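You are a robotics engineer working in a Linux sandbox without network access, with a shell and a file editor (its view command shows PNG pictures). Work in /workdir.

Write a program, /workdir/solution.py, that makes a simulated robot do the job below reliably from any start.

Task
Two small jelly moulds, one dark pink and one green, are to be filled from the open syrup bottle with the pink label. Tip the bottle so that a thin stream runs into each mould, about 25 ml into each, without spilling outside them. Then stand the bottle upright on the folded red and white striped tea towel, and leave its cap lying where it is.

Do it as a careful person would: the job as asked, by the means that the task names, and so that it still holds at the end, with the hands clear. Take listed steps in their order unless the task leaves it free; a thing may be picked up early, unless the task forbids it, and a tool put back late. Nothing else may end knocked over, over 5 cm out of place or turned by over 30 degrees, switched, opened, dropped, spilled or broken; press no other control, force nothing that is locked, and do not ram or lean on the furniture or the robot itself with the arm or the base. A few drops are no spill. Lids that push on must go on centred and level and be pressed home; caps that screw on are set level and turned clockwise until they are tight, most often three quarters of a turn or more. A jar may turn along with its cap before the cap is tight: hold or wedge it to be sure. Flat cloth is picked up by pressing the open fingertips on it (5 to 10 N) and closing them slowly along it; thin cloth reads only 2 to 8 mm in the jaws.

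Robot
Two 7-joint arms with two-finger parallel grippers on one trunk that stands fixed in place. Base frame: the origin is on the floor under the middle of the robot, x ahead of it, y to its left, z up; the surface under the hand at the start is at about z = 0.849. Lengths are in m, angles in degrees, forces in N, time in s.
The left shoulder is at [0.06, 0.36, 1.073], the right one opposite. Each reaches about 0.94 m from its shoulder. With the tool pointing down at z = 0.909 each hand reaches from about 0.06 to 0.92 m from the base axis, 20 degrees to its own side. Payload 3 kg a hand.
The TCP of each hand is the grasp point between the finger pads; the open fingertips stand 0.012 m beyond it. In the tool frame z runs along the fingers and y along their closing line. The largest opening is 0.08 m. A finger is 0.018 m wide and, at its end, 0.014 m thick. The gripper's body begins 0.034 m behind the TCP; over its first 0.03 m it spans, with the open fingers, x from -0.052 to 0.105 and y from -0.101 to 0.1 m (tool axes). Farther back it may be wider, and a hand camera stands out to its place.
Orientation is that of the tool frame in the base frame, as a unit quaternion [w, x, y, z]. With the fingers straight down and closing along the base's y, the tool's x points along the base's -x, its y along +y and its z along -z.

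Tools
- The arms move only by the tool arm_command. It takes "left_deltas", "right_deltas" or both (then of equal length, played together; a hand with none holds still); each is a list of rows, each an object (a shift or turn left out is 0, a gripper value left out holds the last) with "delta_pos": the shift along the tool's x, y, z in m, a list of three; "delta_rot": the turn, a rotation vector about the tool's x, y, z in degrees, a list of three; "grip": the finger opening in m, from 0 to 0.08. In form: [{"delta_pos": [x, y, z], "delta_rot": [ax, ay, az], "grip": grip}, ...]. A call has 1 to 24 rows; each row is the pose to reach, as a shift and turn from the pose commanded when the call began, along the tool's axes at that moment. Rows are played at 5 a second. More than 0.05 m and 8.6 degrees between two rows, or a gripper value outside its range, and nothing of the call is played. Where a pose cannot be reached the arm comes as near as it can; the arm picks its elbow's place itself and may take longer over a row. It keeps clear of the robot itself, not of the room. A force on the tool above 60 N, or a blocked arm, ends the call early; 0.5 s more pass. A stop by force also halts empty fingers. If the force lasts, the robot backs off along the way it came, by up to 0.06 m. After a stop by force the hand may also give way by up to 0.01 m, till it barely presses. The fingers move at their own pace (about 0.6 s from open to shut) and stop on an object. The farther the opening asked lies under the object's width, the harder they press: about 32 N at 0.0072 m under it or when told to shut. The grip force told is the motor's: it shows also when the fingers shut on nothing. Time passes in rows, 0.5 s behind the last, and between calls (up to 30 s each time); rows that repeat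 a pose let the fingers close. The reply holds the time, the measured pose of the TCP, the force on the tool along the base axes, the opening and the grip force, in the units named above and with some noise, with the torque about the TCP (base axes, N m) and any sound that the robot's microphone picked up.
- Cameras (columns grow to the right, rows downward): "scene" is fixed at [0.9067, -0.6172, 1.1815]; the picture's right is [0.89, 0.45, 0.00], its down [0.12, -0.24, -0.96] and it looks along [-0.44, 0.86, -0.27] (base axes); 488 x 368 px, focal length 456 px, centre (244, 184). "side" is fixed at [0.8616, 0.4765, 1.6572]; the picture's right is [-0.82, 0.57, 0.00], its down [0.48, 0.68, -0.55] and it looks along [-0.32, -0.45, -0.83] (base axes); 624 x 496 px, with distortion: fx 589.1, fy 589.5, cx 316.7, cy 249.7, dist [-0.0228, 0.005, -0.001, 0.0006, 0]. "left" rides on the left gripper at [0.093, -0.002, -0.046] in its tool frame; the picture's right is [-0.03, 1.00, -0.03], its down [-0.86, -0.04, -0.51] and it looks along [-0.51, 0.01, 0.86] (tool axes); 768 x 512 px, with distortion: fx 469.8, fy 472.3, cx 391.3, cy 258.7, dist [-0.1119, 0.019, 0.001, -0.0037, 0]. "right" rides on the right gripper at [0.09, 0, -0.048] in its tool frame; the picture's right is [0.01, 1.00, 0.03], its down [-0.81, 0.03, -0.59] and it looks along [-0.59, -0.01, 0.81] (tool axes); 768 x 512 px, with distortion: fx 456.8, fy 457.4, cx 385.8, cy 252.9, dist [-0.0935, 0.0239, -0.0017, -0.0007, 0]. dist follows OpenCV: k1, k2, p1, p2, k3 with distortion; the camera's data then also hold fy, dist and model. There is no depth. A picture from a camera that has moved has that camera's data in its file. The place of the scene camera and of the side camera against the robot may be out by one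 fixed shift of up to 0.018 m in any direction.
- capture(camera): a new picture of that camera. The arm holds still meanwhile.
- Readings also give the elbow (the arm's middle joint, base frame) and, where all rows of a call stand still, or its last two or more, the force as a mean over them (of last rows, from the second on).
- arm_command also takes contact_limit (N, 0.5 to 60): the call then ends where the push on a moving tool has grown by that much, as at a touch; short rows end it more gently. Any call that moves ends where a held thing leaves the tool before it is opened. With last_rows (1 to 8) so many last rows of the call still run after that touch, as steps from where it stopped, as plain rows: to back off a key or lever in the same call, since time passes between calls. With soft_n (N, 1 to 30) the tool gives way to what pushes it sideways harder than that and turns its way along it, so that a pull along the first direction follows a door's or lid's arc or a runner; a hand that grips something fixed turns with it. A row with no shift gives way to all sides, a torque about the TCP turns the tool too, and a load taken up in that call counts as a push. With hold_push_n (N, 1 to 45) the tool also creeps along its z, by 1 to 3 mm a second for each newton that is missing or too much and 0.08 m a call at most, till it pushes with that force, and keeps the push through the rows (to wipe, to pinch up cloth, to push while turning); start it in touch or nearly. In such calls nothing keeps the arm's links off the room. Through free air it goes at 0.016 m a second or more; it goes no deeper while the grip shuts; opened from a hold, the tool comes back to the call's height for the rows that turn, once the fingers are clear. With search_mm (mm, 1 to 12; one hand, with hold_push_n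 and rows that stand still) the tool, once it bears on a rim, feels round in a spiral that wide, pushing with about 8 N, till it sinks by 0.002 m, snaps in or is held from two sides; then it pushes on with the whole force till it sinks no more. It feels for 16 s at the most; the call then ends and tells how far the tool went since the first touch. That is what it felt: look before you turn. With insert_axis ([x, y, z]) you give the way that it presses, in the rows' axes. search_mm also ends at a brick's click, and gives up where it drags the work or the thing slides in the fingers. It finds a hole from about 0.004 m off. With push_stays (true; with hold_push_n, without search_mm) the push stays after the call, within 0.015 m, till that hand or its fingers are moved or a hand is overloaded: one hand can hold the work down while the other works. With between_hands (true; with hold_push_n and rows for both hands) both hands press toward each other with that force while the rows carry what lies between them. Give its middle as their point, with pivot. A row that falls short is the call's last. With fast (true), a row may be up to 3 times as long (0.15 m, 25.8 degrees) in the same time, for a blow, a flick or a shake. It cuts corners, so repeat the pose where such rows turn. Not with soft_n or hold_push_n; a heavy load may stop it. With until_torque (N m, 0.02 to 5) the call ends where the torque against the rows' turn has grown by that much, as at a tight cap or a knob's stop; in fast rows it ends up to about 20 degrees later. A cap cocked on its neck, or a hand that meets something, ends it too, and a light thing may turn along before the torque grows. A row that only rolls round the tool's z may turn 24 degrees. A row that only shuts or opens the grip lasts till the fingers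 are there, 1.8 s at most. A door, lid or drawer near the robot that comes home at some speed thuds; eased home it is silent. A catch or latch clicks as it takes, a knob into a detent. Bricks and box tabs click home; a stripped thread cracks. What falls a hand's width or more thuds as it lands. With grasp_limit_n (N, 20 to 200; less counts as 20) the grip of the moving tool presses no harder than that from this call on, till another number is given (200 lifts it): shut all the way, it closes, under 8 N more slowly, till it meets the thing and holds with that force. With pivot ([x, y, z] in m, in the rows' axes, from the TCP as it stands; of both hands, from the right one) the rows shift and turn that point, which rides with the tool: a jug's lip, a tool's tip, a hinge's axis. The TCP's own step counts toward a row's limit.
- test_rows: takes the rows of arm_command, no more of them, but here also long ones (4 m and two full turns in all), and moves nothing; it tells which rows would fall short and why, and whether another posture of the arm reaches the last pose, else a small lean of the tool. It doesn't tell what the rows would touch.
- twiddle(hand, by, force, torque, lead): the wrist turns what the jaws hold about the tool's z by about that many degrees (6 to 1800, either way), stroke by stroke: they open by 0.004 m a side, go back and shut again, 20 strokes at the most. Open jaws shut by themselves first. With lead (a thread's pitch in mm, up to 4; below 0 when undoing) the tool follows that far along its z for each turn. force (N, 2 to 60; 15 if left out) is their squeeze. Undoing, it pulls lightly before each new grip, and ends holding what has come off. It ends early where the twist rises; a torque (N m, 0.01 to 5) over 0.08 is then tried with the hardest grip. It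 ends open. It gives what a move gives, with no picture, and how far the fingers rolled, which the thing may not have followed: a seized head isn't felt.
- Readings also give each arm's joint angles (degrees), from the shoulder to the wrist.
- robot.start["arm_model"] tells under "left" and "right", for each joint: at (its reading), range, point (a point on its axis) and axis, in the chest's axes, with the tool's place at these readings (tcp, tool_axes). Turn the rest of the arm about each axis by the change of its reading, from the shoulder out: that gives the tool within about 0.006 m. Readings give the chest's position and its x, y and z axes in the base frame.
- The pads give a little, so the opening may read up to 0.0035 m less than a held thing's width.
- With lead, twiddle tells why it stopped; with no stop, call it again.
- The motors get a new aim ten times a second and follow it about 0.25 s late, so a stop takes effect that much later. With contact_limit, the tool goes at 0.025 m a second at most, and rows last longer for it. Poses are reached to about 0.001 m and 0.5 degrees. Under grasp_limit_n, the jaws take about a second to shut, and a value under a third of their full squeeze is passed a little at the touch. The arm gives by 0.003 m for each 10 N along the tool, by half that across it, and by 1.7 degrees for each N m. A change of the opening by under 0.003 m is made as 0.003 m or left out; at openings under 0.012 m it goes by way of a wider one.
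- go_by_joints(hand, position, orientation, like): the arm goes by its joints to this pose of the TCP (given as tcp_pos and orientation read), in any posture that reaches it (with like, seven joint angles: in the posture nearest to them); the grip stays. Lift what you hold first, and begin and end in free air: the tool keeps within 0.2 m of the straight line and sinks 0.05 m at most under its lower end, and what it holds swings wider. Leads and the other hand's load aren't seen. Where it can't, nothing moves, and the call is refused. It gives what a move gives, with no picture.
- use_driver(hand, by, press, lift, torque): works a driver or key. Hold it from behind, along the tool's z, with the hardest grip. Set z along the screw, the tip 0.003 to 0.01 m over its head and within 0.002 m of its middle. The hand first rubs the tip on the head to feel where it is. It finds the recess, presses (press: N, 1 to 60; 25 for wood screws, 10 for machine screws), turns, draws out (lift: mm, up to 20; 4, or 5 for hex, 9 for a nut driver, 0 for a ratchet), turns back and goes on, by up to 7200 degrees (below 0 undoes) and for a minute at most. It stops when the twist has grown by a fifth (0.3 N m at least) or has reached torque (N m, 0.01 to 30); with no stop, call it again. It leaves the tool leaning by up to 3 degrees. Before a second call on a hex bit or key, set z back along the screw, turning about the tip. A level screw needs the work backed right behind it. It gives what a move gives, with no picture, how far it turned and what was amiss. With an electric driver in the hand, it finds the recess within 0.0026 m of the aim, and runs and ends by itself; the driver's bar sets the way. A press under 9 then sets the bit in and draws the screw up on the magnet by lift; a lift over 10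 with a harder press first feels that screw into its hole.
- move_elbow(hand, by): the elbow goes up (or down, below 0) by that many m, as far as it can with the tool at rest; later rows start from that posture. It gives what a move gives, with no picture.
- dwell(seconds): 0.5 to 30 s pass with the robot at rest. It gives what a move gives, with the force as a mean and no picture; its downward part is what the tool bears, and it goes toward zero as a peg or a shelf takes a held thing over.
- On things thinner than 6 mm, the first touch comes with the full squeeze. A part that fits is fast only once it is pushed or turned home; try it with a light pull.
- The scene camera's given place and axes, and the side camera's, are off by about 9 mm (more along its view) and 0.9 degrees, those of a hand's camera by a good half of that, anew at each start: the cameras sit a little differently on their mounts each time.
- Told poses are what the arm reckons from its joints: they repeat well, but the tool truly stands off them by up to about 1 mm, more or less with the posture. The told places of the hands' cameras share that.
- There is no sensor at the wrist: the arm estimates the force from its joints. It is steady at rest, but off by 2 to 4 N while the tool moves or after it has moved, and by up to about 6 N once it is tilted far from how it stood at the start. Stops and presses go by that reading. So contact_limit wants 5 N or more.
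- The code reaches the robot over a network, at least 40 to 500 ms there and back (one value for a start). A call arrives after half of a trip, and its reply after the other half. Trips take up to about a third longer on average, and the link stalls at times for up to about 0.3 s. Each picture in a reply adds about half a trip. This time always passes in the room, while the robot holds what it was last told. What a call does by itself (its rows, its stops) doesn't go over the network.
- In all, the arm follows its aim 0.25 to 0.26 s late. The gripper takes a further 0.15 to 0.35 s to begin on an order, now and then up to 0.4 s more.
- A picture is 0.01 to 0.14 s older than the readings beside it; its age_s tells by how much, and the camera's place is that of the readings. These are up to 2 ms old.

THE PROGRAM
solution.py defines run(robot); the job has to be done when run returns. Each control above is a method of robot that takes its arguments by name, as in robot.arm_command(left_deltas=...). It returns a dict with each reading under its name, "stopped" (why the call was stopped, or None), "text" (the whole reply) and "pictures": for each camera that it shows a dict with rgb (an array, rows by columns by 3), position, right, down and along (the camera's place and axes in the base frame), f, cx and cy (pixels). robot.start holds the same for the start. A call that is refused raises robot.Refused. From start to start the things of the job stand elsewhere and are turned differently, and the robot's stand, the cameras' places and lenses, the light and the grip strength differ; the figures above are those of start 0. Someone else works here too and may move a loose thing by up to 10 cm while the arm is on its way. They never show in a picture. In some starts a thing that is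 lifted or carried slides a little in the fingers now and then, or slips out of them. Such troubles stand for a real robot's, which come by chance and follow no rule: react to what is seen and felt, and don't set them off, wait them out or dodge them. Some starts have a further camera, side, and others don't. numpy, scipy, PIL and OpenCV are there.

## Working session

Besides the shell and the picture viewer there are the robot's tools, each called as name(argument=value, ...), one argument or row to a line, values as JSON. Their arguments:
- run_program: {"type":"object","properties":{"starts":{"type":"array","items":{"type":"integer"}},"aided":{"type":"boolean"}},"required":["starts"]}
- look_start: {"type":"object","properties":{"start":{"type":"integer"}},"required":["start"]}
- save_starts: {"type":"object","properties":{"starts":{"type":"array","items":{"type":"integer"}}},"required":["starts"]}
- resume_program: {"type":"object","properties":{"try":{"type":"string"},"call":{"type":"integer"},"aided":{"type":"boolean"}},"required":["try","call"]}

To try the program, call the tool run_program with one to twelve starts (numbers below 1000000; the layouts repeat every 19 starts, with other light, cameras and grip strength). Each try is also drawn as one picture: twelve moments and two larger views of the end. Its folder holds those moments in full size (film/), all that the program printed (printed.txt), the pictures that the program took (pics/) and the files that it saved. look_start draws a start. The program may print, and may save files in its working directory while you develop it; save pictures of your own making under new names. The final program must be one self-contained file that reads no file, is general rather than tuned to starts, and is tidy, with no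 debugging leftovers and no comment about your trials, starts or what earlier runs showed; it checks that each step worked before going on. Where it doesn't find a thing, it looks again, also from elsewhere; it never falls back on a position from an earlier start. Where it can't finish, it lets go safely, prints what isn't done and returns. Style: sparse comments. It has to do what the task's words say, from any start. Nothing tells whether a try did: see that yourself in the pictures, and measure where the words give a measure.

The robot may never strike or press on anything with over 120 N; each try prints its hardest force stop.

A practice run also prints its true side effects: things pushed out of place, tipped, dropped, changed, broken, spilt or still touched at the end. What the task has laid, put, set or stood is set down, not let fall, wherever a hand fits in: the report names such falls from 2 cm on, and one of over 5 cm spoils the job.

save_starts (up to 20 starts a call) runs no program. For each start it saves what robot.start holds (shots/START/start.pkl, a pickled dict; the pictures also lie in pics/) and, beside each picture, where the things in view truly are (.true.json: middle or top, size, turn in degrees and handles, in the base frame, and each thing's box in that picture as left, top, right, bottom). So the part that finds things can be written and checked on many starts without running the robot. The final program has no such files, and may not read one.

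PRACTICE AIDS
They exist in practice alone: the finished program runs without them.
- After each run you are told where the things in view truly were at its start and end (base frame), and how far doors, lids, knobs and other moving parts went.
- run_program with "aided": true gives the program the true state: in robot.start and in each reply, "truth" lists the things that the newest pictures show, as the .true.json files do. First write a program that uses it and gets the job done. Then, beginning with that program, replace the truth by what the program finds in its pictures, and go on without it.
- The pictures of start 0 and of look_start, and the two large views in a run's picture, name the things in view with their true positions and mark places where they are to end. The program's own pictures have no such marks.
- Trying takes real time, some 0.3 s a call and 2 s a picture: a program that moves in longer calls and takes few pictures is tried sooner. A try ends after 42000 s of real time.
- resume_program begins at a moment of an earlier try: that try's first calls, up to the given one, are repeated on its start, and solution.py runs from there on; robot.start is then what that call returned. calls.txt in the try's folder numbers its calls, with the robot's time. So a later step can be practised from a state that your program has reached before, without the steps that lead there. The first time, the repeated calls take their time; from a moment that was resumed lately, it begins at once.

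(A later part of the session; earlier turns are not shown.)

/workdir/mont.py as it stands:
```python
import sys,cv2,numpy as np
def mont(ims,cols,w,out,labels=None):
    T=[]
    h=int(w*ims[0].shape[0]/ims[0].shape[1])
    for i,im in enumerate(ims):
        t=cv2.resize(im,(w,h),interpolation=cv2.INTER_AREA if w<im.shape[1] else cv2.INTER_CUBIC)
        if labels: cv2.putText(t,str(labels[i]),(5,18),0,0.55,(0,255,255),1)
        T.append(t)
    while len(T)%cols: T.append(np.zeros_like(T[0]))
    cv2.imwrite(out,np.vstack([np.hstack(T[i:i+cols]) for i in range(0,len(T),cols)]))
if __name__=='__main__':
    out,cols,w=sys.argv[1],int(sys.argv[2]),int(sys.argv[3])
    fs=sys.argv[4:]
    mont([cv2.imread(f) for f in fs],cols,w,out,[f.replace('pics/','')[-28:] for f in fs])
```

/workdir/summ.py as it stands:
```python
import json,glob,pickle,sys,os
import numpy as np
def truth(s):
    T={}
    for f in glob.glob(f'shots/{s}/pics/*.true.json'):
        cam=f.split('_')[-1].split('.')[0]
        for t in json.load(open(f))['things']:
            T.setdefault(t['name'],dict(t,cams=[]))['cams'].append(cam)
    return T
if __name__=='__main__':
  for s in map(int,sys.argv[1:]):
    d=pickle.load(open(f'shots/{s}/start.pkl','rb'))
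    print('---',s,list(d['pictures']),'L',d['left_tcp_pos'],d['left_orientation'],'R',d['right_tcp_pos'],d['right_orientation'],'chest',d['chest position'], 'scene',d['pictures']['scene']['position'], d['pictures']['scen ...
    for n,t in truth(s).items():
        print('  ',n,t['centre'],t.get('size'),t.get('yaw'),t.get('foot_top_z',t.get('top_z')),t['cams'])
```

```bash
cd /workdir; cat > p1_base.py <<'E'
"""Pours 25 ml of syrup into each of two jelly moulds, then stands the bottle on the towel."""
from collections import namedtuple
from itertools import permutations, product

import cv2
import numpy as np
from scipy.ndimage import gaussian_filter1d
from scipy.optimize import least_squares
from scipy.spatial.transform import Rotation

HANDS = ("left", "right")
MOULDS = ("pink", "green")
UP = np.array([0.0, 0.0, 1.0])

# Nominal shapes as (radius, height) circles; the true scale is measured at run time.
Part = namedtuple("Part", "circles height colour")
RIM_Z, RIM_R, INNER_R, FLOOR_R, DEPTH = 0.0266, 0.0298, 0.029, 0.017, 0.0253
BOTTLE_H, BODY_R, NECK_R = 0.188, 0.0284, 0.013
CUP = ((RIM_R, 0.0), (0.0177, -RIM_Z))
PARTS = {
    "pink": Part(CUP, RIM_Z, (1.0, -1.0, 0.0)),
    "green": Part(CUP, RIM_Z, (-0.6, 1.0, -0.4)),
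    "collar": Part(((0.0159, -0.00065), (0.0159, 0.00065)), 0.1715, (1.0, -0.5, 0.0)),
    "label": Part(((BODY_R, -0.038), (BODY_R, 0.038)), 0.0765, (1.0, -0.95, 0.0)),
}
BODY = ((BODY_R, 0.0), (BODY_R, 0.118), (NECK_R, 0.158))
NECK = ((NECK_R, 0.155), (NECK_R, BOTTLE_H))
COLLAR = ((0.016, 0.170), (0.016, 0.173))
TOWEL_R, TOWEL_H = 0.085, 0.016


class GiveUp(Exception):
    pass


def unit(v):
    v = np.asarray(v, float)
    return v / np.maximum(np.linalg.norm(v, axis=-1, keepdims=True), 1e-12)


def heading(degrees):
    a = np.radians(degrees)
    return np.array([np.cos(a), np.sin(a), 0.0])


def bearing(v):
    return np.degrees(np.arctan2(v[1], v[0]))


def flat_distance(a, b):
    return np.linalg.norm(np.asarray(a)[..., :2] - np.asarray(b)[..., :2], axis=-1)


def rotation(rotvec):
    return Rotation.from_rotvec(rotvec).as_matrix()


def rotvec_of(matrix):
    return Rotation.from_matrix(matrix).as_rotvec()


def pose(position, axes):
    matrix = np.eye(4)
    matrix[:3, :3], matrix[:3, 3] = axes, position
    return matrix


def shifted(matrix, by):
    return pose(matrix[:3, 3] + by, matrix[:3, :3])


def apply(matrix, points):
    return np.asarray(points) @ matrix[:3, :3].T + matrix[:3, 3]


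def tool_axes(azimuth, pitch=0.0):
    """Fingers along azimuth with the camera on top, then pitched down."""
    c, s = np.cos(np.radians(pitch)), np.sin(np.radians(pitch))
    x, z = UP * c + heading(azimuth) * s, heading(azimuth) * c - UP * s
    return np.column_stack([x, np.cross(z, x), z])


def between(a, b, fractions):
    fractions = np.asarray(fractions)[:, None]
    poses = np.tile(np.eye(4), (len(fractions), 1, 1))
    poses[:, :3, :3] = rotation(fractions * rotvec_of(b[:3, :3] @ a[:3, :3].T)) @ a[:3, :3]
    poses[:, :3, 3] = a[:3, 3] + fractions * (b[:3, 3] - a[:3, 3])
    return poses


def across(axis):
    first = unit(np.cross(axis, np.eye(3)[np.abs(axis).argmin()]))
    return first, np.cross(axis, first)


def revolve(circles, axis=UP, count=48):
    angles = np.linspace(0, 2 * np.pi, count, endpoint=False)[:, None]
    first, second = across(axis)
    spokes = np.cos(angles) * first + np.sin(angles) * second
    return np.vstack([radius * spokes + height * axis for radius, height in circles])


E
cat > p2_vision.py <<'E'
class View:
    """A hand camera's picture, its lens, and the pixels that the hand itself hides."""

    def __init__(self, picture, hand, fix):
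        self.hand = hand
        rgb = np.asarray(picture["rgb"], np.float32)
        sparse = rgb[::6, ::6].reshape(-1, 3) + 6
        self.rgb = rgb / np.median(sparse / sparse[:, 1:2], axis=0)
        self.smooth = cv2.GaussianBlur(self.rgb, (0, 0), 1.2)
        self.hidden = np.zeros(rgb.shape[:2], np.uint8)
        self.focal = np.array([picture["f"], picture.get("fy", picture["f"])], float)
        self.centre = np.array([picture["cx"], picture["cy"]], float)
        self.dist = np.array(picture.get("dist", np.zeros(5)), float)
        self.told_position = np.array(picture["position"], float)
        self.told_axes = Rotation.from_matrix([picture[k] for k in ("right", "down", "along")]).as_matrix()
        self.correct(fix)

    def correct(self, fix):
        self.position = self.told_position + fix[:3] @ self.told_axes
        self.axes = rotation(fix[3:]) @ self.told_axes

    def pixels(self, points):
        local = (np.asarray(points) - self.position) @ self.axes.T
        depth = np.maximum(local[..., 2], 1e-3)
        x, y = local[..., 0] / depth, local[..., 1] / depth
        k1, k2, p1, p2, k3 = self.dist
        r2 = np.minimum(x * x + y * y, 2.5)
        gain = 1 + r2 * (k1 + r2 * (k2 + r2 * k3))
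        a, b = np.clip(x, -2, 2), np.clip(y, -2, 2)
        u = x * gain + 2 * p1 * a * b + p2 * (r2 + 2 * a * a)
        v = y * gain + 2 * p2 * a * b + p1 * (r2 + 2 * b * b)
        return np.clip(np.stack([u, v], -1) * self.focal + self.centre, -2e4, 2e4)

    def rays(self, pixels):
        plain = (np.reshape(pixels, (-1, 1, 2)) - self.centre) / self.focal
        plain = cv2.undistortPoints(plain, np.eye(3), self.dist)[:, 0]
        return unit(np.column_stack([plain, np.ones(len(plain))]) @ self.axes)

    def hide(self, points, margin):
        """Masks the convex solid spanned by points, grown by margin."""
        grown = (np.asarray(points)[:, None] + margin * np.vstack([np.eye(3), -np.eye(3)])).reshape(-1, 3)
        cv2.fillConvexPoly(self.hidden, cv2.convexHull(np.int32(self.pixels(grown))), 1)

    def shows(self, pixels, border=3):
        height, width = self.hidden.shape
        u, v = np.int32(pixels[..., 0] + 0.5), np.int32(pixels[..., 1] + 0.5)
        inside = (u >= border) & (v >= border) & (u < width - border) & (v < height - border)
        return inside & (self.hidden[np.clip(v, 0, height - 1), np.clip(u, 0, width - 1)] == 0)

    def chroma(self):
        """Logarithms of red over green and of blue over green."""
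        logs = np.log(self.smooth + 6)
        return logs[..., 0] - logs[..., 1], logs[..., 2] - logs[..., 1]

    def plane(self, z, step, reach):
        """A grid on the level plane z that covers the picture, out to reach."""
        height, width = self.hidden.shape
        rays = self.rays(list(product(np.linspace(0, width, 7), np.linspace(0, height, 5))))
        spots = rays[:, :2] * (self.position[2] - z) / np.maximum(-rays[:, 2:], 0.02)
        spots *= np.minimum(1, reach / np.maximum(np.linalg.norm(spots, axis=1, keepdims=True), 1e-6))
        low, high = self.position[:2] + spots.min(0) - 0.03, self.position[:2] + spots.max(0) + 0.03
        x, y = np.meshgrid(np.arange(low[0], high[0], step), np.arange(low[1], high[1], step))
        return np.stack([x, y, np.full_like(x, z)], -1)


def sample(image, pixels):
    return cv2.remap(image, np.float32(pixels), None, cv2.INTER_LINEAR, borderMode=cv2.BORDER_REPLICATE)


def disc(radius):
    return cv2.getStructuringElement(cv2.MORPH_ELLIPSE, (2 * round(radius) + 1,) * 2)


def silhouette(view, points, count=96):
    """Points spread along the outline of a convex solid, their pixels and outward normals."""
    pixels = view.pixels(points)
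    hull = cv2.convexHull(np.float32(pixels), returnPoints=False)[:, 0]
    hull = np.append(hull, hull[0])
    length = np.append(0, np.cumsum(np.linalg.norm(np.diff(pixels[hull], axis=0), axis=1) + 1e-9))
    at = np.interp(np.linspace(0, length[-1], count, endpoint=False), length, np.arange(len(hull)))
    a, b, part = hull[at.astype(int)], hull[at.astype(int) + 1], (at % 1)[:, None]
    outline = points[a] * (1 - part) + points[b] * part
    spots = view.pixels(outline)
    normals = unit((pixels[b] - pixels[a])[:, ::-1] * [1, -1])
    return outline, spots, normals * np.sign(((spots - spots.mean(0)) * normals).sum(1))[:, None]


def find_edges(view, spots, normals, colour, reach):
    """Along each normal: where the colour drops most, and by how much."""
    offsets = np.arange(-reach - 3, reach + 3.01, 0.5)
    lines = spots[:, None] + normals[:, None] * offsets[:, None]
    along = normals[:, None, ::-1] * [1, -1]
    rgb = np.mean([sample(view.rgb, lines + k * along) for k in (-1.5, 0, 1.5)], axis=0)
    outside = rgb[:, -3:].mean(1) + 3
    profile = rgb / np.clip(np.median(outside / outside[:, 1:2], axis=0), 0.85, 1.15) @ colour
    if reach > 3:
        profile = np.minimum(profile, np.percentile(profile[:, :len(offsets) // 2].max(1), 40))
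    drop = -gaussian_filter1d(profile, 1.6 if reach <= 3 else 2.6, axis=1, order=1)
    best = (drop[:, 6:-6] * np.exp(-0.3 * (offsets[6:-6] / reach) ** 2)).argmax(1) + 6
    before, peak, after = (drop[np.arange(len(best)), best + k] for k in (-1, 0, 1))
    fine = np.clip(0.5 * (after - before) / np.maximum(2 * peak - before - after, 1e-6), -0.5, 0.5)
    return offsets[best] + 0.5 * fine, 6 * peak


Fit = namedtuple("Fit", "centre axis quality share information")


def fit_part(view, name, centre, scale, slack, axis=UP, may_lean=False):
    """Moves a part's outline onto the picture's edges; None if too little of it is in view."""
    part, centre = PARTS[name], np.array(centre, float)
    per_metre = view.focal[0] / np.linalg.norm(centre - view.position)
    tolerance = max(0.8, 0.0003 * per_metre)
    reach, passes = slack * per_metre, []
    while reach > 3.5 * tolerance:
        passes.append(reach)
        reach *= 0.55
    for reach in passes + [3 * tolerance] * 2:
        if (centre - view.position) @ view.axes[2] < 0.025:
            return None
        points, spots, normals = silhouette(view, centre + scale * revolve(part.circles, axis))
        shown = view.shows(spots, 5)
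        if shown.mean() < 0.15:
            return None
        points, spots, normals = points[shown], spots[shown], normals[shown]
        offsets, contrast = find_edges(view, spots, normals, part.colour, reach)
        hinges = np.array(across(axis)) * 0.05
        moves = list(np.eye(3) * 1e-3) + [np.cross(h, points - centre) for h in hinges if may_lean]
        jacobian = np.column_stack([((view.pixels(points + 0.1 * m) - spots) * normals).sum(1) * 10 for m in moves])
        trust = np.clip(contrast / max(np.percentile(contrast, 60), 4), 0, 1) ** 2
        step = np.zeros(len(moves))
        for width in np.geomspace(reach, max(reach / 5, 0.7 * tolerance), 6):
            weights = trust / (1 + ((offsets - jacobian @ step) / width) ** 2) ** 2
            normal = (jacobian.T * weights) @ jacobian
            step = np.linalg.solve(normal + 0.2 * tolerance ** 2 * np.eye(len(moves)), (jacobian.T * weights) @ offsets)
        centre = centre + step[:3] * 1e-3
        if may_lean:
            axis = rotation(step[3:] @ hinges) @ axis
    good = (np.abs(offsets - jacobian @ step) < tolerance) & (contrast > 4)
    return Fit(centre, axis, good.mean(), shown.mean(), normal[:3, :3] * 5e5 / tolerance ** 2)


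def mould_guesses(view, name, scale):
    """Rim centres suggested by patches of the mould's colour, ranged by their size."""
    red, blue = view.chroma()
    if name == "pink":
        mask = (red > 0.3) & (blue > -0.1 * red)
    else:
        mask = (red < -0.17) & (blue < -0.04) & (red + blue < -0.3)
    mask = cv2.morphologyEx(np.uint8(mask), cv2.MORPH_OPEN, disc(1))
    guesses = []
    for contour in cv2.findContours(mask, cv2.RETR_EXTERNAL, cv2.CHAIN_APPROX_SIMPLE)[0]:
        hull = cv2.convexHull(contour)
        if cv2.contourArea(contour) < max(200, 0.45 * cv2.contourArea(hull)):
            continue
        rays = view.rays(hull)
        a, b = np.unravel_index((rays @ rays.T).argmin(), (len(rays),) * 2)
        sides = cv2.minAreaRect(hull)[1]
        if min(sides) > 0.4 * max(sides):
            distance = 2 * RIM_R * scale / np.linalg.norm(rays[a] - rays[b])
            guesses.append(view.position + unit(rays[a] + rays[b]) * distance)
    return guesses


def collar_guesses(view, z, scale):
    """Centres of the most ring-like bright marks at the collar's height."""
    if view.position[2] < z + 0.06:
        return []
    step = 0.0012
    grid = view.plane(z, step, 2 * (view.position[2] - z))
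    pixels = view.pixels(grid)
    light = cv2.GaussianBlur(np.log(sample(view.rgb[..., 0], pixels) + 10), (0, 0), 0.6)
    padded = np.pad(light, 20, mode="edge")
    score = np.zeros_like(light)
    for angle in range(0, 360, 15):
        shifts = (20 + np.int32(np.round(heading(angle)[:2] * r * scale / step)) for r in (0.0095, 0.0143, 0.019))
        inner, ring, outer = (padded[v:v + len(light), u:u + light.shape[1]] for u, v in shifts)
        score += np.clip(ring - np.maximum(inner, outer), -0.05, 0.15) / 24
    score[~view.shows(pixels)] = 0
    peaks = (score > 0.035) & (score >= cv2.dilate(score, disc(8)))
    return list(grid[peaks][np.argsort(-score[peaks])[:3]])


def find_towel(view, z, scale, expected=None):
    """Middle of the red and white striped patch and the share of it in view, or None."""
    step = 0.003
    grid = view.plane(z, step, min(0.9, 3.5 * (view.position[2] - z)))
    pixels = view.pixels(grid)
    shown = view.shows(pixels)
    logs = np.log(sample(view.rgb, pixels) + 6)
    redness = logs[..., 0] - logs[..., 1]
    red = (redness > 0.42) & (logs[..., 2] - logs[..., 1] > -0.35 * redness) & shown
    patch = cv2.morphologyEx(np.uint8(red), cv2.MORPH_CLOSE, disc(5)) > 0
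    white = patch & ~red & shown & (logs[..., 1] > cv2.erode(logs[..., 1], disc(4)) + 0.55)
    patch &= cv2.dilate(np.uint8(white), disc(9)) > 0
    kernel = np.float32(disc(TOWEL_R * scale / step))

    def share(mask):
        return cv2.filter2D(np.float32(mask), -1, kernel / kernel.sum(), borderType=cv2.BORDER_CONSTANT)

    cloth, bare = share(patch & shown), share(~patch & shown)
    score = np.where((share(white) > 0.12 * cloth) & (share(red) > 0.35 * cloth) & (cloth > 0.3), cloth - bare, -1.0)
    if expected is not None:
        score -= 0.8 * np.minimum(flat_distance(grid, expected), 0.05)
    best = np.unravel_index(score.argmax(), score.shape)
    if score[best] < 0.22 or bare[best] > 0.3 * cloth[best]:
        return None
    return grid[score > score[best] - 0.01].mean(0), cloth[best] + bare[best]


E
cat > t8.py <<'E'
exec(open('p1_base.py').read()+open('p2_vision.py').read())
import pickle,time
from summ import truth
np.set_printoptions(precision=1,suppress=True,linewidth=200)
S={};t0=time.time()
for s in range(60):
    d=pickle.load(open(f'shots/{s}/start.pkl','rb')); T=truth(s); z0,z1=T['table rose syrup bottle']['foot_top_z']; sc=(z1-z0)/0.188
    for c in HANDS:
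        v=View(d['pictures'][c],c,np.zeros(6)); tool=pose(d[c+'_tcp_pos'],Rotation.from_quat(d[c+'_orientation'],scalar_first=True).as_matrix())
        for k in (-1,1): v.hide(apply(tool,[(x,k*y,z) for x in (-.011,.011) for y,z in ((0.038,0.012),(0.054,0.012),(0.038,-0.04),(0.068,-0.04))]),0.004)
        for n,tn in (('pink','pink jelly mould'),('green','green jelly mould'),('collar','table rose syrup bottle'),('label','table rose syrup bottle')):
            tr=np.r_[T[tn]['centre'][:2],z0+PARTS[n].height*sc]; vis=v.shows(v.pixels(tr+revolve(PARTS[n].circles))).mean()
            G=mould_guesses(v,n,1) if n in MOULDS else collar_guesses(v,tr[2]+0.008,1) if n=='collar' else [tr]
            hit=False
            for g in G:
                if abs(g[2]-tr[2])>0.12: continue
                f=fit_part(v,n,g,sc,0.012 if n=='label' else 0.008 if n in MOULDS else 0.003)
                if f is None: continue
                if np.linalg.norm(f.centre-tr)<0.05:
                    hit=f.quality>0.5; 
                    if f.share>0.9: S.setdefault(n,[]).append([f.quality,100*(np.linalg.norm(f.centre-v.position)/np.linalg.norm(tr-v.position)-1)])
                    if hit: break
                elif f.quality>0.4: print('FALSE',s,c,n,round(f.quality,2),round(f.share,2),(f.centre-tr)*100)
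            if not hit and vis>0.95 and n!='label': print('miss',s,c,n,len(G),round(np.linalg.norm(tr-v.position),2))
        tr=np.array(T['folded tea towel']['centre']); vis=v.shows(v.pixels(tr+revolve([(0.06,0)]))).mean()
        r=find_towel(v,z0+0.016,sc)
        if r is None:
            if vis>0.6: print('miss towel',s,c,vis)
        else:
            e=flat_distance(r[0],tr); S.setdefault('towel',[]).append([r[1],e*1000])
            if e>0.022: print('towel off',s,c,round(r[1],2),round(e,3))
np.set_printoptions(precision=2)
for n,v in S.items(): print(n,len(v)); print(np.percentile(v,[0,5,25,50,75,95,100],axis=0).T)
print(time.time()-t0)
E
python3 t8.py
```

```text
miss 0 left pink 2 0.54
miss 1 left pink 1 0.57
FALSE 1 left collar 0.43 1.0 [-10.2 -21.4   0.2]
towel off 2 left 0.94 0.028
FALSE 3 right collar 1.0 0.47 [  1.6 -52.5   1.8]
FALSE 4 right collar 1.0 1.0 [-17.2 -27.    3. ]
FALSE 4 right collar 0.73 0.51 [ -9.3 -16.8   0.8]
FALSE 5 right collar 1.0 1.0 [ -9.3 -28.5   1. ]
FALSE 5 right collar 0.64 1.0 [-12.8 -38.2   1. ]
towel off 5 right 0.94 0.025
miss 6 right green 1 0.48
towel off 6 right 0.72 0.025
FALSE 7 right collar 0.86 1.0 [-21.8 -35.2  -0.2]
FALSE 7 right collar 0.92 1.0 [-30.8 -43.   -0. ]
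miss 8 left pink 1 0.37
towel off 8 left 1.0 0.027
FALSE 8 right pink 0.45 1.0 [-4.3 -3.   3.4]
miss 8 right pink 1 0.57
towel off 8 right 1.0 0.035
FALSE 9 right collar 1.0 1.0 [ -6.3 -36.6   2.6]
towel off 10 left 0.96 0.025
FALSE 10 right collar 0.86 1.0 [-10.9 -39.6  -1. ]
FALSE 11 left collar 0.94 1.0 [-22.6   0.3   1.4]
towel off 11 left 1.0 0.022
FALSE 11 right collar 1.0 1.0 [-22.2 -16.9   1.6]
FALSE 11 right collar 0.57 1.0 [-21.9  -9.8   1.1]
FALSE 13 left pink 0.92 0.55 [ 3.8 -2.4 -2.5]
FALSE 13 left collar 0.67 0.59 [-22.7 -34.1   0.8]
miss 13 left collar 2 0.42
miss 13 right pink 1 0.55
FALSE 13 right collar 0.75 1.0 [-11.1 -39.5   0.3]
FALSE 14 left green 0.73 0.43 [ 6.8 -5.3 -4.9]
towel off 14 right 0.63 0.025
FALSE 15 right collar 1.0 1.0 [-13.3 -30.9   1.8]
FALSE 15 right collar 0.49 0.59 [-21.9 -47.7   1.4]
miss 16 right pink 1 0.51
FALSE 16 right collar 0.98 1.0 [ -7.7 -32.8   2.1]
FALSE 16 right collar 0.54 1.0 [ -0.1 -57.5   1.1]
towel off 17 left 1.0 0.036
miss 17 right pink 1 0.5
miss 19 left pink 3 0.48
FALSE 19 right collar 0.66 0.6 [ -7.6 -16.5   0.4]
FALSE 19 right collar 0.57 1.0 [ -2.6 -17.5  -0.1]
FALSE 20 right collar 0.78 1.0 [-17.3 -59.6   0.4]
FALSE 20 right collar 0.78 0.7 [ -3.5 -42.4   0.5]
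miss towel 21 left 0.7708333333333334
FALSE 21 right collar 1.0 1.0 [ -7.8 -30.6   2.4]
FALSE 21 right collar 0.46 1.0 [ -7.6 -24.3   1.2]
FALSE 22 right collar 1.0 1.0 [ -5.8 -39.5   0.7]
FALSE 22 right collar 0.96 1.0 [ -5.1 -50.2   0.7]
towel off 23 left 0.99 0.022
FALSE 24 left collar 0.99 1.0 [-14.6 -10.3  -0.7]
FALSE 24 left collar 0.55 1.0 [-6.  -0.8  0.6]
miss 24 left collar 3 0.35
miss towel 24 left 1.0
FALSE 24 right collar 0.99 1.0 [ -9.9 -31.9  -0.4]
FALSE 24 right collar 0.56 1.0 [-13.3 -41.6  -0.4]
towel off 24 right 0.99 0.022
FALSE 25 right collar 0.41 1.0 [ -5.9 -33.4   0.9]
towel off 25 right 0.91 0.035
miss 26 right pink 1 0.5
FALSE 26 right collar 0.98 1.0 [-19.9 -35.6  -0.7]
FALSE 26 right collar 0.86 1.0 [-28.9 -43.4  -0.5]
FALSE 26 right collar 0.47 0.47 [-18.  -27.4   0.8]
miss 27 left pink 0 0.42
towel off 27 left 0.93 0.034
FALSE 27 right collar 0.45 0.88 [-18.  -14.8   0.5]
FALSE 27 right collar 0.75 1.0 [-27.5 -29.9  -0.6]
towel off 27 right 1.0 0.022
miss 28 right pink 1 0.46
FALSE 28 right collar 1.0 1.0 [ -7.2 -38.9   2.9]
miss 29 left pink 1 0.57
towel off 29 left 0.69 0.024
FALSE 29 right collar 0.69 1.0 [-13.9 -39.8   0.3]
towel off 30 left 0.35 0.024
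FALSE 30 right collar 0.89 1.0 [-20.2 -14.    0.5]
towel off 31 left 1.0 0.024
towel off 32 left 0.68 0.029
FALSE 32 right collar 0.57 0.8 [ -6.3 -40.8   1.1]
miss 33 right pink 1 0.55
FALSE 33 right collar 1.0 1.0 [  1.1 -37.1   1.8]
FALSE 34 right collar 0.86 1.0 [-26.2 -44.   -0.9]
miss 36 right pink 2 0.44
FALSE 36 right collar 0.76 0.91 [-14.1 -49.8   0.5]
FALSE 36 right collar 0.98 1.0 [ -9.8 -36.2   0.3]
FALSE 37 left collar 0.57 0.82 [-1.4 10.9  1.5]
miss 38 left pink 0 0.49
miss 38 left collar 2 0.33
towel off 38 left 0.57 0.033
miss towel 40 left 1.0
FALSE 41 right collar 1.0 0.68 [  1.2 -51.7   2.4]
FALSE 41 right collar 1.0 0.44 [  0.5 -41.    1.9]
FALSE 41 right collar 0.55 0.6 [ 41.2 -15.3   0.8]
towel off 41 right 1.0 0.026
FALSE 42 right collar 0.55 0.44 [-14.  -43.9   1. ]
FALSE 43 right collar 0.7 1.0 [-11.6 -41.9  -0.2]
FALSE 43 right collar 0.98 1.0 [ -8.1 -32.2  -0.3]
towel off 44 right 0.72 0.032
FALSE 45 right collar 0.88 1.0 [-27.3 -41.3  -1.1]
FALSE 45 right collar 0.96 1.0 [-18.3 -33.5  -1.2]
miss 46 left pink 0 0.41
towel off 46 left 0.63 0.051
FALSE 47 right collar 1.0 1.0 [ -6.2 -35.1   3.3]
FALSE 48 right collar 0.81 1.0 [-13.4 -36.2   0.5]
FALSE 48 right collar 0.54 0.72 [ -2.5 -14.7   0.7]
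FALSE 48 right collar 0.44 0.65 [ -9.8 -18.6   0.7]
FALSE 49 left collar 1.0 1.0 [-24.2   0.1   2.2]
towel off 49 left 0.94 0.024
miss towel 50 left 0.6875
towel off 50 right 1.0 0.027
FALSE 51 left collar 1.0 1.0 [ -7.9 -17.9  -0.7]
miss 51 left collar 3 0.31
towel off 51 left 0.8 0.031
FALSE 51 right collar 0.76 0.69 [-11.8 -38.9   0.9]
FALSE 52 left collar 0.96 1.0 [ -4.9 -19.8   0.8]
FALSE 52 left collar 0.54 1.0 [-11.9  -7.5   1. ]
towel off 52 left 0.4 0.028
miss 52 right pink 1 0.54
FALSE 52 right collar 0.98 1.0 [  4.1 -39.3   0.5]
FALSE 53 right collar 0.98 0.61 [-11.5 -28.4   0.5]
FALSE 53 right collar 0.43 0.64 [ 17.2 -34.6   0.8]
towel off 54 left 1.0 0.023
FALSE 54 right collar 0.97 1.0 [ -9.8 -31.8   0.8]
FALSE 54 right collar 0.66 1.0 [ -2.3 -56.3   0.5]
FALSE 55 right collar 0.56 0.88 [-16.1 -35.4  -0.4]
FALSE 56 left collar 0.54 0.54 [32.3 54.7  0.7]
miss 57 left pink 1 0.5
towel off 57 left 0.93 0.033
FALSE 57 right collar 0.47 1.0 [ -3.9 -17.1   1.3]
FALSE 57 right collar 0.94 0.83 [-14.5 -20.2   2.1]
FALSE 57 right collar 0.64 0.89 [ -9.6 -16.9   0.6]
miss 58 left pink 1 0.61
FALSE 58 left green 0.54 0.79 [ 2.9 -3.8 -2.9]
FALSE 58 left collar 0.56 0.75 [-21.4 -39.9   0.9]
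FALSE 58 left collar 0.53 1.0 [-15.4  -7.4   0.6]
FALSE 58 right collar 0.88 1.0 [-16.2 -62.7   0.4]
FALSE 58 right collar 1.0 0.49 [ -2.4 -45.9   0.8]
towel off 59 left 1.0 0.03
FALSE 59 right collar 1.0 1.0 [ -4.8 -33.1   2.8]
green 60
[[ 0.84  0.9   0.99  1.    1.    1.    1.  ]
 [-4.46 -2.99 -1.45 -0.52  0.61  2.19  2.64]]
collar 48
[[ 0.34  0.49  0.89  1.    1.    1.    1.  ]
 [-6.39 -4.98 -2.   -0.95  0.24  2.77  6.98]]
label 57
[[ 0.04  0.36  0.6   0.77  0.92  0.97  1.  ]
 [-6.11 -2.56 -1.13 -0.23  0.85  2.55  5.08]]
towel 103
[[ 0.35  0.55  0.79  1.    1.    1.    1.  ]
 [ 1.24  3.91 10.34 15.82 22.3  32.79 51.1 ]]
pink 63
[[ 0.31  0.56  0.94  1.    1.    1.    1.  ]
 [-7.86 -3.74 -1.48 -0.53  0.43  2.09  8.42]]
9.679174184799194
```

```bash
cd /workdir; cat > t9.py <<'E'
src=open('p1_base.py').read()+open('p2_vision.py').read()
exec(src.replace("    kernel = np.float32(disc(TOWEL","    global DBG; DBG=(grid,sample(view.rgb,pixels),red,white,patch)\n    kernel = np.float32(disc(TOWEL"))
import pickle
from summ import truth
from mont import mont
ims=[];lab=[]
for s,c in [(17,'left'),(8,'right'),(24,'left'),(59,'left')]:
    d=pickle.load(open(f'shots/{s}/start.pkl','rb')); T=truth(s); z0,z1=T['table rose syrup bottle']['foot_top_z']; sc=(z1-z0)/0.188
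    v=View(d['pictures'][c],c,np.zeros(6)); find_towel(v,z0+0.016,sc); g,rgb,red,white,patch=DBG
    i,j=np.unravel_index(flat_distance(g,T['folded tea towel']['centre']).argmin(),red.shape)
    for im in (np.uint8(np.clip(rgb[...,::-1],0,255)),np.uint8(np.dstack([patch,white,red]))*255): ims.append(cv2.getRectSubPix(im.copy(),(90,90),(float(j),float(i)))); lab.append(s)
for s,c in [(1,'left'),(8,'right'),(13,'right'),(16,'right'),(17,'right'),(28,'right'),(36,'right'),(52,'right')]:
    d=pickle.load(open(f'shots/{s}/start.pkl','rb')); T=truth(s); z0,z1=T['table rose syrup bottle']['foot_top_z']; sc=(z1-z0)/0.188
    v=View(d['pictures'][c],c,np.zeros(6)); tr=np.r_[T['pink jelly mould']['centre'][:2],z0+0.027]; u=v.pixels(tr)
    im=cv2.resize(cv2.getRectSubPix(d['pictures'][c]['rgb'][...,::-1].copy(),(90,90),tuple(u)),None,fx=4,fy=4)
    for g in mould_guesses(v,'pink',1):
        f=fit_part(v,'pink',g,sc,0.008)
        for cc,col in ((g,(255,0,0)),(f.centre,(0,255,0))):
            for p in silhouette(v,cc+sc*revolve(CUP),40)[1]: cv2.circle(im,tuple(np.int32((p-u+45)*4)),2,col,-1)
    ims.append(im); lab.append(s)
mont(ims,8,220,'v/a.png',lab)
E
python3 t9.py
```

```text
(no output)
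```

View /workdir/v/a.png

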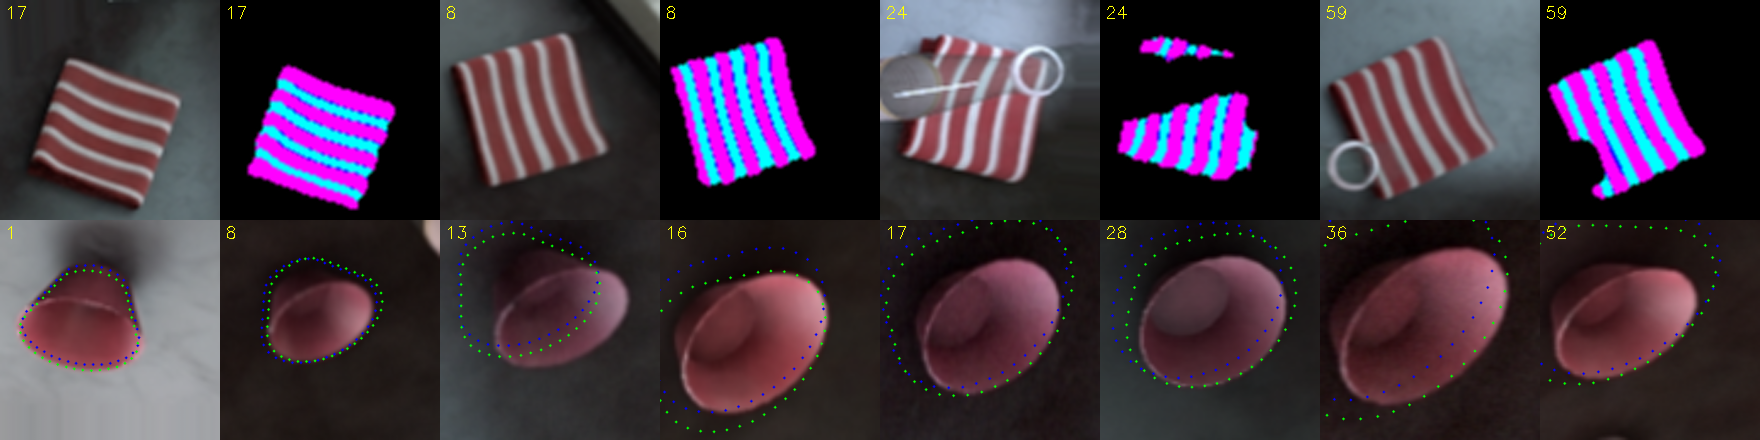

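```bash
cd /workdir; python3 - <<'E'
s=open('p2_vision.py').read()
s=s.replace("""        mask = (red > 0.3) & (blue > -0.1 * red)
""","""        excess = view.smooth[..., 0] - view.smooth[..., 1]
        mask = (red > 0.28) & (blue > -0.1 * red) & (excess > np.maximum(10, 0.3 * cv2.dilate(excess, disc(7))))
""")
s=s.replace("""    reach, passes = slack * per_metre, []
""","""    damping = (2 * tolerance * per_metre / (30 * view.focal[0])) ** 2
    reach, passes = slack * per_metre, []
""").replace("normal + 0.2 * tolerance ** 2 * np.eye","normal + damping * np.eye").replace("5e5","1e5").replace("[3 * tolerance] * 2","[3 * tolerance] * 3")
s+='''def syrup_volume(view, rim, scale):
    """Millilitres in a mould, from where its inner wall turns dark red; None if out of sight."""
    heights = np.arange(-0.004, DEPTH - 0.0012, 0.0002)
    radii = FLOOR_R + (INNER_R - FLOOR_R) * np.maximum(heights, 0) / DEPTH + np.minimum(heights, 0)
    wall = revolve(list(zip(radii, np.maximum(heights, 0) - DEPTH)), count=90).reshape(len(heights), 90, 3)
    wall = rim + scale * wall[::-1].transpose(1, 0, 2)
    heights = heights[::-1]
    pixels = view.pixels(wall)
    at_rim = wall + (view.position - wall) * ((rim[2] - wall[..., 2]) / (view.position[2] - wall[..., 2]))[..., None]
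    shown = view.shows(pixels) & (flat_distance(at_rim, rim) < INNER_R * scale - 0.2 * (rim[2] - wall[..., 2]))
    depths = np.cumprod(shown, axis=1).sum(1)
    if (depths > 25).sum() < 5:
        return None
    rgb = gaussian_filter1d(sample(view.rgb, pixels), 1.2, axis=1) + 6
    levels, lowest = [], []
    for colours, depth in zip(rgb[depths > 25], depths[depths > 25]):
        green, redness = colours[:depth, 1], np.log(colours[:depth, 0] / colours[:depth, 1])
        above = np.maximum(np.arange(depth) - 14, 0)
        wet = (green < 0.62 * green[above]) & (redness > redness[above] + 0.25)
        level = -1.0
        if wet.any():
            first = wet.argmax()
            span = slice(above[first], first + 9)
            half = 0.5 * (green[above[first]] + green[span].min())
            level = heights[span][(green[span] < half).argmax()] + 0.0001
        levels.append(level)
        lowest.append(heights[depth - 1])
    levels, lowest = np.array(levels), np.array(lowest)
    agree = np.abs(levels[:, None] - levels) < 0.0012
    support = np.where(levels > -1, agree.sum(1), 0)
    best = support.argmax()
    if support[best] < max(3, 0.25 * (lowest < levels[best] - 0.001).sum()):
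        return 0.0
    height = max(np.median(levels[agree[best]]), 0.001)
    radius = FLOOR_R + (INNER_R - FLOOR_R) * height / DEPTH
    return 1e6 * scale ** 3 * np.pi * height / 3 * (FLOOR_R ** 2 + FLOOR_R * radius + radius ** 2)


def find_held(view, expected, scale):
    """Pose of the bottle in the fingers, from its collar; None if the collar isn't made out."""
    height, best = PARTS["collar"].height * scale, None
    tries = sorted(product((0, -5, 5, -10, 10, -16, -22, -29), (0, -5, 5, -10, 10, -16, 16)), key=np.linalg.norm)
    for slide, swing in tries:
        axis = expected[:3, :3] @ unit([1, 0, swing / 60])
        centre = apply(expected, [height + slide * 1e-3, 0, swing * 1e-3])
        fit = fit_part(view, "collar", centre, scale, 0.003, axis, may_lean=True)
        if fit and fit.share > 0.4 and (best is None or fit.quality > best.quality):
            best = fit
            if fit.quality > 0.65:
                break
    if best is None or best.quality < 0.45:
        return None
    side = unit(np.cross(expected[:3, 2], best.axis))
    return pose(best.centre - height * best.axis, np.column_stack([best.axis, side, np.cross(best.axis, side)]))


'''
open('p2_vision.py','w').write(s)
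s=open('p1_base.py').read().replace("TOWEL_R, TOWEL_H = 0.085","TOWEL_R, TOWEL_H = 0.08"); open('p1_base.py','w').write(s)
E
python3 t8.py | grep -v "FALSE.*collar\|towel off" | cut -c1-90 | paste - - 
cat > t10.py <<'E'
exec(open('p1_base.py').read()+open('p2_vision.py').read())
import pickle,time
np.set_printoptions(precision=1,suppress=True,linewidth=200)
x=np.load('x5.npy'); d=pickle.load(open('shots/5/start.pkl','rb')); v0=View(d['pictures']['left'],'left',np.zeros(6))
tool0=pose(d['left_tcp_pos'],Rotation.from_quat(d['left_orientation'],scalar_first=True).as_matrix()); mount=np.linalg.inv(pose(v0.position,v0.axes.T))@tool0
for run in ('003_start5','004_start5'):
  for t,c,r in pickle.load(open(f'runs/{run}/log.pkl','rb')):
    if run[2]=='3' and t in (79,81,83,84,86,87,88,89): continue
    t0=time.time(); v=View(r['pictures'][c],c,x[:6]*(c=='left')); o=''
    if c=='left':
        tool=pose(v.told_position,v.told_axes.T)@mount
        b=find_held(v,tool@pose([-0.105,0,0.001],np.eye(3)),1.); h=np.linalg.inv(tool)@b
        o=(apply(h,[0.1715,0,0])*1000,np.degrees(h[1:3,0]))
        for part in (BODY,COLLAR,NECK): v.hide(b[:3,3]+revolve(part,b[:3,0]),0.001)
    f=fit_part(v,'pink',[0.6548,0.0848,0.8946],1,0.004 if c=='left' else 0.01)
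    print(t,c,(f.centre-[0.6548,0.0848,0.8946])*1000,round(f.quality,2),round(f.share,2),'V',np.round(syrup_volume(v,f.centre,1) or -1,1),*o,round(time.time()-t0,2),end=' | ' if c=='right' else '\n')
print(r['taken'])
E
python3 t10.py
```

```text
FALSE 0 left pink 0.44 1.0 [ 3.8 -1.7 -4.1]	miss 0 left pink 2 0.54
miss 8 left pink 1 0.37	miss 13 left collar 2 0.42
FALSE 14 left green 0.73 0.43 [ 6.5 -5.1 -4.7]	miss 19 left pink 3 0.48
miss towel 21 left 0.7708333333333334	miss towel 24 left 1.0
miss 27 left pink 0 0.42	miss 38 left pink 0 0.49
miss 46 left pink 0 0.41	miss towel 50 left 0.6875
miss 57 left pink 1 0.5	green 61
[[ 0.92  0.94  0.99  1.    1.    1.    1.  ]	 [-4.45 -2.99 -1.35 -0.34  0.6   2.24  2.8 ]]
collar 48	[[ 0.56  0.82  0.98  1.    1.    1.    1.  ]
 [-4.72 -2.69 -1.1   0.45  1.71  3.99  7.  ]]	label 57
[[ 0.02  0.4   0.6   0.76  0.92  0.97  1.  ]	 [-7.51 -2.84 -1.14 -0.24  1.09  3.09  8.49]]
towel 105	[[ 0.35  0.55  0.82  1.    1.    1.    1.  ]
 [ 2.69  4.58 11.19 17.05 23.89 33.37 50.13]]	pink 73
[[ 0.73  0.81  0.95  1.    1.    1.    1.  ]	 [-4.35 -2.48 -1.12 -0.26  0.46  1.4   3.85]]
10.049474954605103	
70 right [4.4 7.2 2.5] 0.95 1.0 V -1 0.03 | 70 left [0.  0.3 0. ] 1.0 0.35 V -1 [65.6 -0.1  1. ] [-0.2  0. ] 0.03
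76 right [4.4 7.1 2.5] 0.94 1.0 V -1 0.01 | 76 left [ 0.1  0.2 -0.4] 1.0 0.29 V -1 [65.5 -0.1  1. ] [-0.1 -0. ] 0.02
85 right [4.4 7.2 2.4] 0.95 1.0 V -1 0.01 | 85 left [ 0.3  0.4 -0.3] 1.0 0.22 V -1 [65.5 -0.1  0.9] [-0.1 -0.1] 0.02
90 right [4.4 6.9 2.7] 0.94 1.0 V -1 0.01 | 90 left [ 0.   0.4 -0.3] 1.0 0.19 V -1 [65.5 -0.1  0.8] [-0.1 -0.2] 0.02
91 right [4.4 7.2 2.5] 0.93 1.0 V -1 0.01 | 91 left [ 0.3  0.6 -0.6] 1.0 0.19 V -1 [65.5 -0.1  0.8] [-0.1 -0. ] 0.02
92 right [4.4 7.2 2.5] 0.9 1.0 V 0.9 0.01 | 92 left [ 0.2  0.6 -0.1] 1.0 0.18 V 1.3 [65.5 -0.1  0.8] [-0.1 -0. ] 0.02
end right [4.4 7.  2.6] 0.94 1.0 V 1.8 0.01 | end left [0.1 0.2 0.6] 1.0 0.59 V 1.4 [65.5 -0.2  0.9] [-0.  -0.3] 0.02
92 0 right [4.5 7.  2.7] 0.88 1.0 V 2.2 0.01 | 92 0 left [ 0.3  0.4 -0.1] 1.0 0.17 V 2.4 [65.5 -0.1  0.8] [-0.1 -0. ] 0.02
92 3 right [4.5 6.9 2.7] 0.85 1.0 V 2.2 0.02 | 92 3 left [ 0.2  0.4 -0.1] 1.0 0.17 V 2.6 [65.5 -0.1  0.7] [-0.1 -0. ] 0.02
92 11 right [4.5 6.9 2.7] 0.88 1.0 V 2.0 0.01 | 92 11 left [ 0.3  0.4 -0.1] 1.0 0.17 V 2.4 [65.5 -0.1  0.7] [-0.1 -0. ] 0.02
94 0 right [4.5 7.1 2.4] 0.91 1.0 V 6.4 0.01 | 94 0 left [ 0.1  0.5 -0.3] 1.0 0.18 V 7.5 [65.5 -0.1  0.7] [-0.1 -0. ] 0.02
94 3 right [4.5 6.8 2.8] 0.81 1.0 V 15.1 0.01 | 94 3 left [ 0.2  0.5 -0.2] 1.0 0.17 V 15.6 [65.5 -0.1  0.7] [-0.1 -0.1] 0.02
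94 11 right [4.4 6.6 3. ] 0.75 1.0 V 22.9 0.01 | 94 11 left [ 0.2  0.5 -0.3] 1.0 0.18 V 22.9 [65.5 -0.1  0.7] [-0.1 -0.1] 0.02
96 0 right [4.3 6.2 3.5] 0.76 1.0 V 28.7 0.02 | 96 0 left [0.2 0.4 0. ] 1.0 0.16 V 30.0 [65.5 -0.1  0.7] [-0.2 -0.1] 0.02
96 3 right [4.3 5.5 4.2] 0.8 1.0 V 36.9 0.02 | 96 3 left [0.2 0.4 0.2] 1.0 0.16 V 37.9 [65.5 -0.1  0.7] [-0.2 -0. ] 0.02
96 11 right [4.9 6.2 2.7] 0.62 1.0 V 37.9 0.01 | 96 11 left [0.2 0.3 0.3] 1.0 0.16 V 38.9 [65.5 -0.1  0.7] [-0.1 -0.2] 0.02
98 0 right [5.  6.3 2.4] 0.53 1.0 V 38.4 0.02 | 98 0 left [ 0.4  0.4 -0.5] 1.0 0.16 V 38.9 [65.5 -0.1  0.7] [-0.1 -0.1] 0.02
98 3 right [5.  6.3 2.5] 0.57 1.0 V 38.4 0.02 | 98 3 left [ 0.4  0.4 -0.4] 1.0 0.16 V 38.9 [65.5 -0.1  0.7] [-0.1 -0.1] 0.02
98 11 right [4.9 6.3 2.6] 0.61 1.0 V 37.9 0.01 | 98 11 left [ 0.4  0.4 -0.5] 1.0 0.16 V 38.9 [65.5 -0.1  0.7] [-0.1 -0.1] 0.02
end right [5.  7.  2.2] 0.61 1.0 V 38.4 0.01 | end left [0.  0.3 0.6] 0.98 0.59 V 37.9 [65.5 -0.1  0.8] [ 0.  -0.3] 0.02
```

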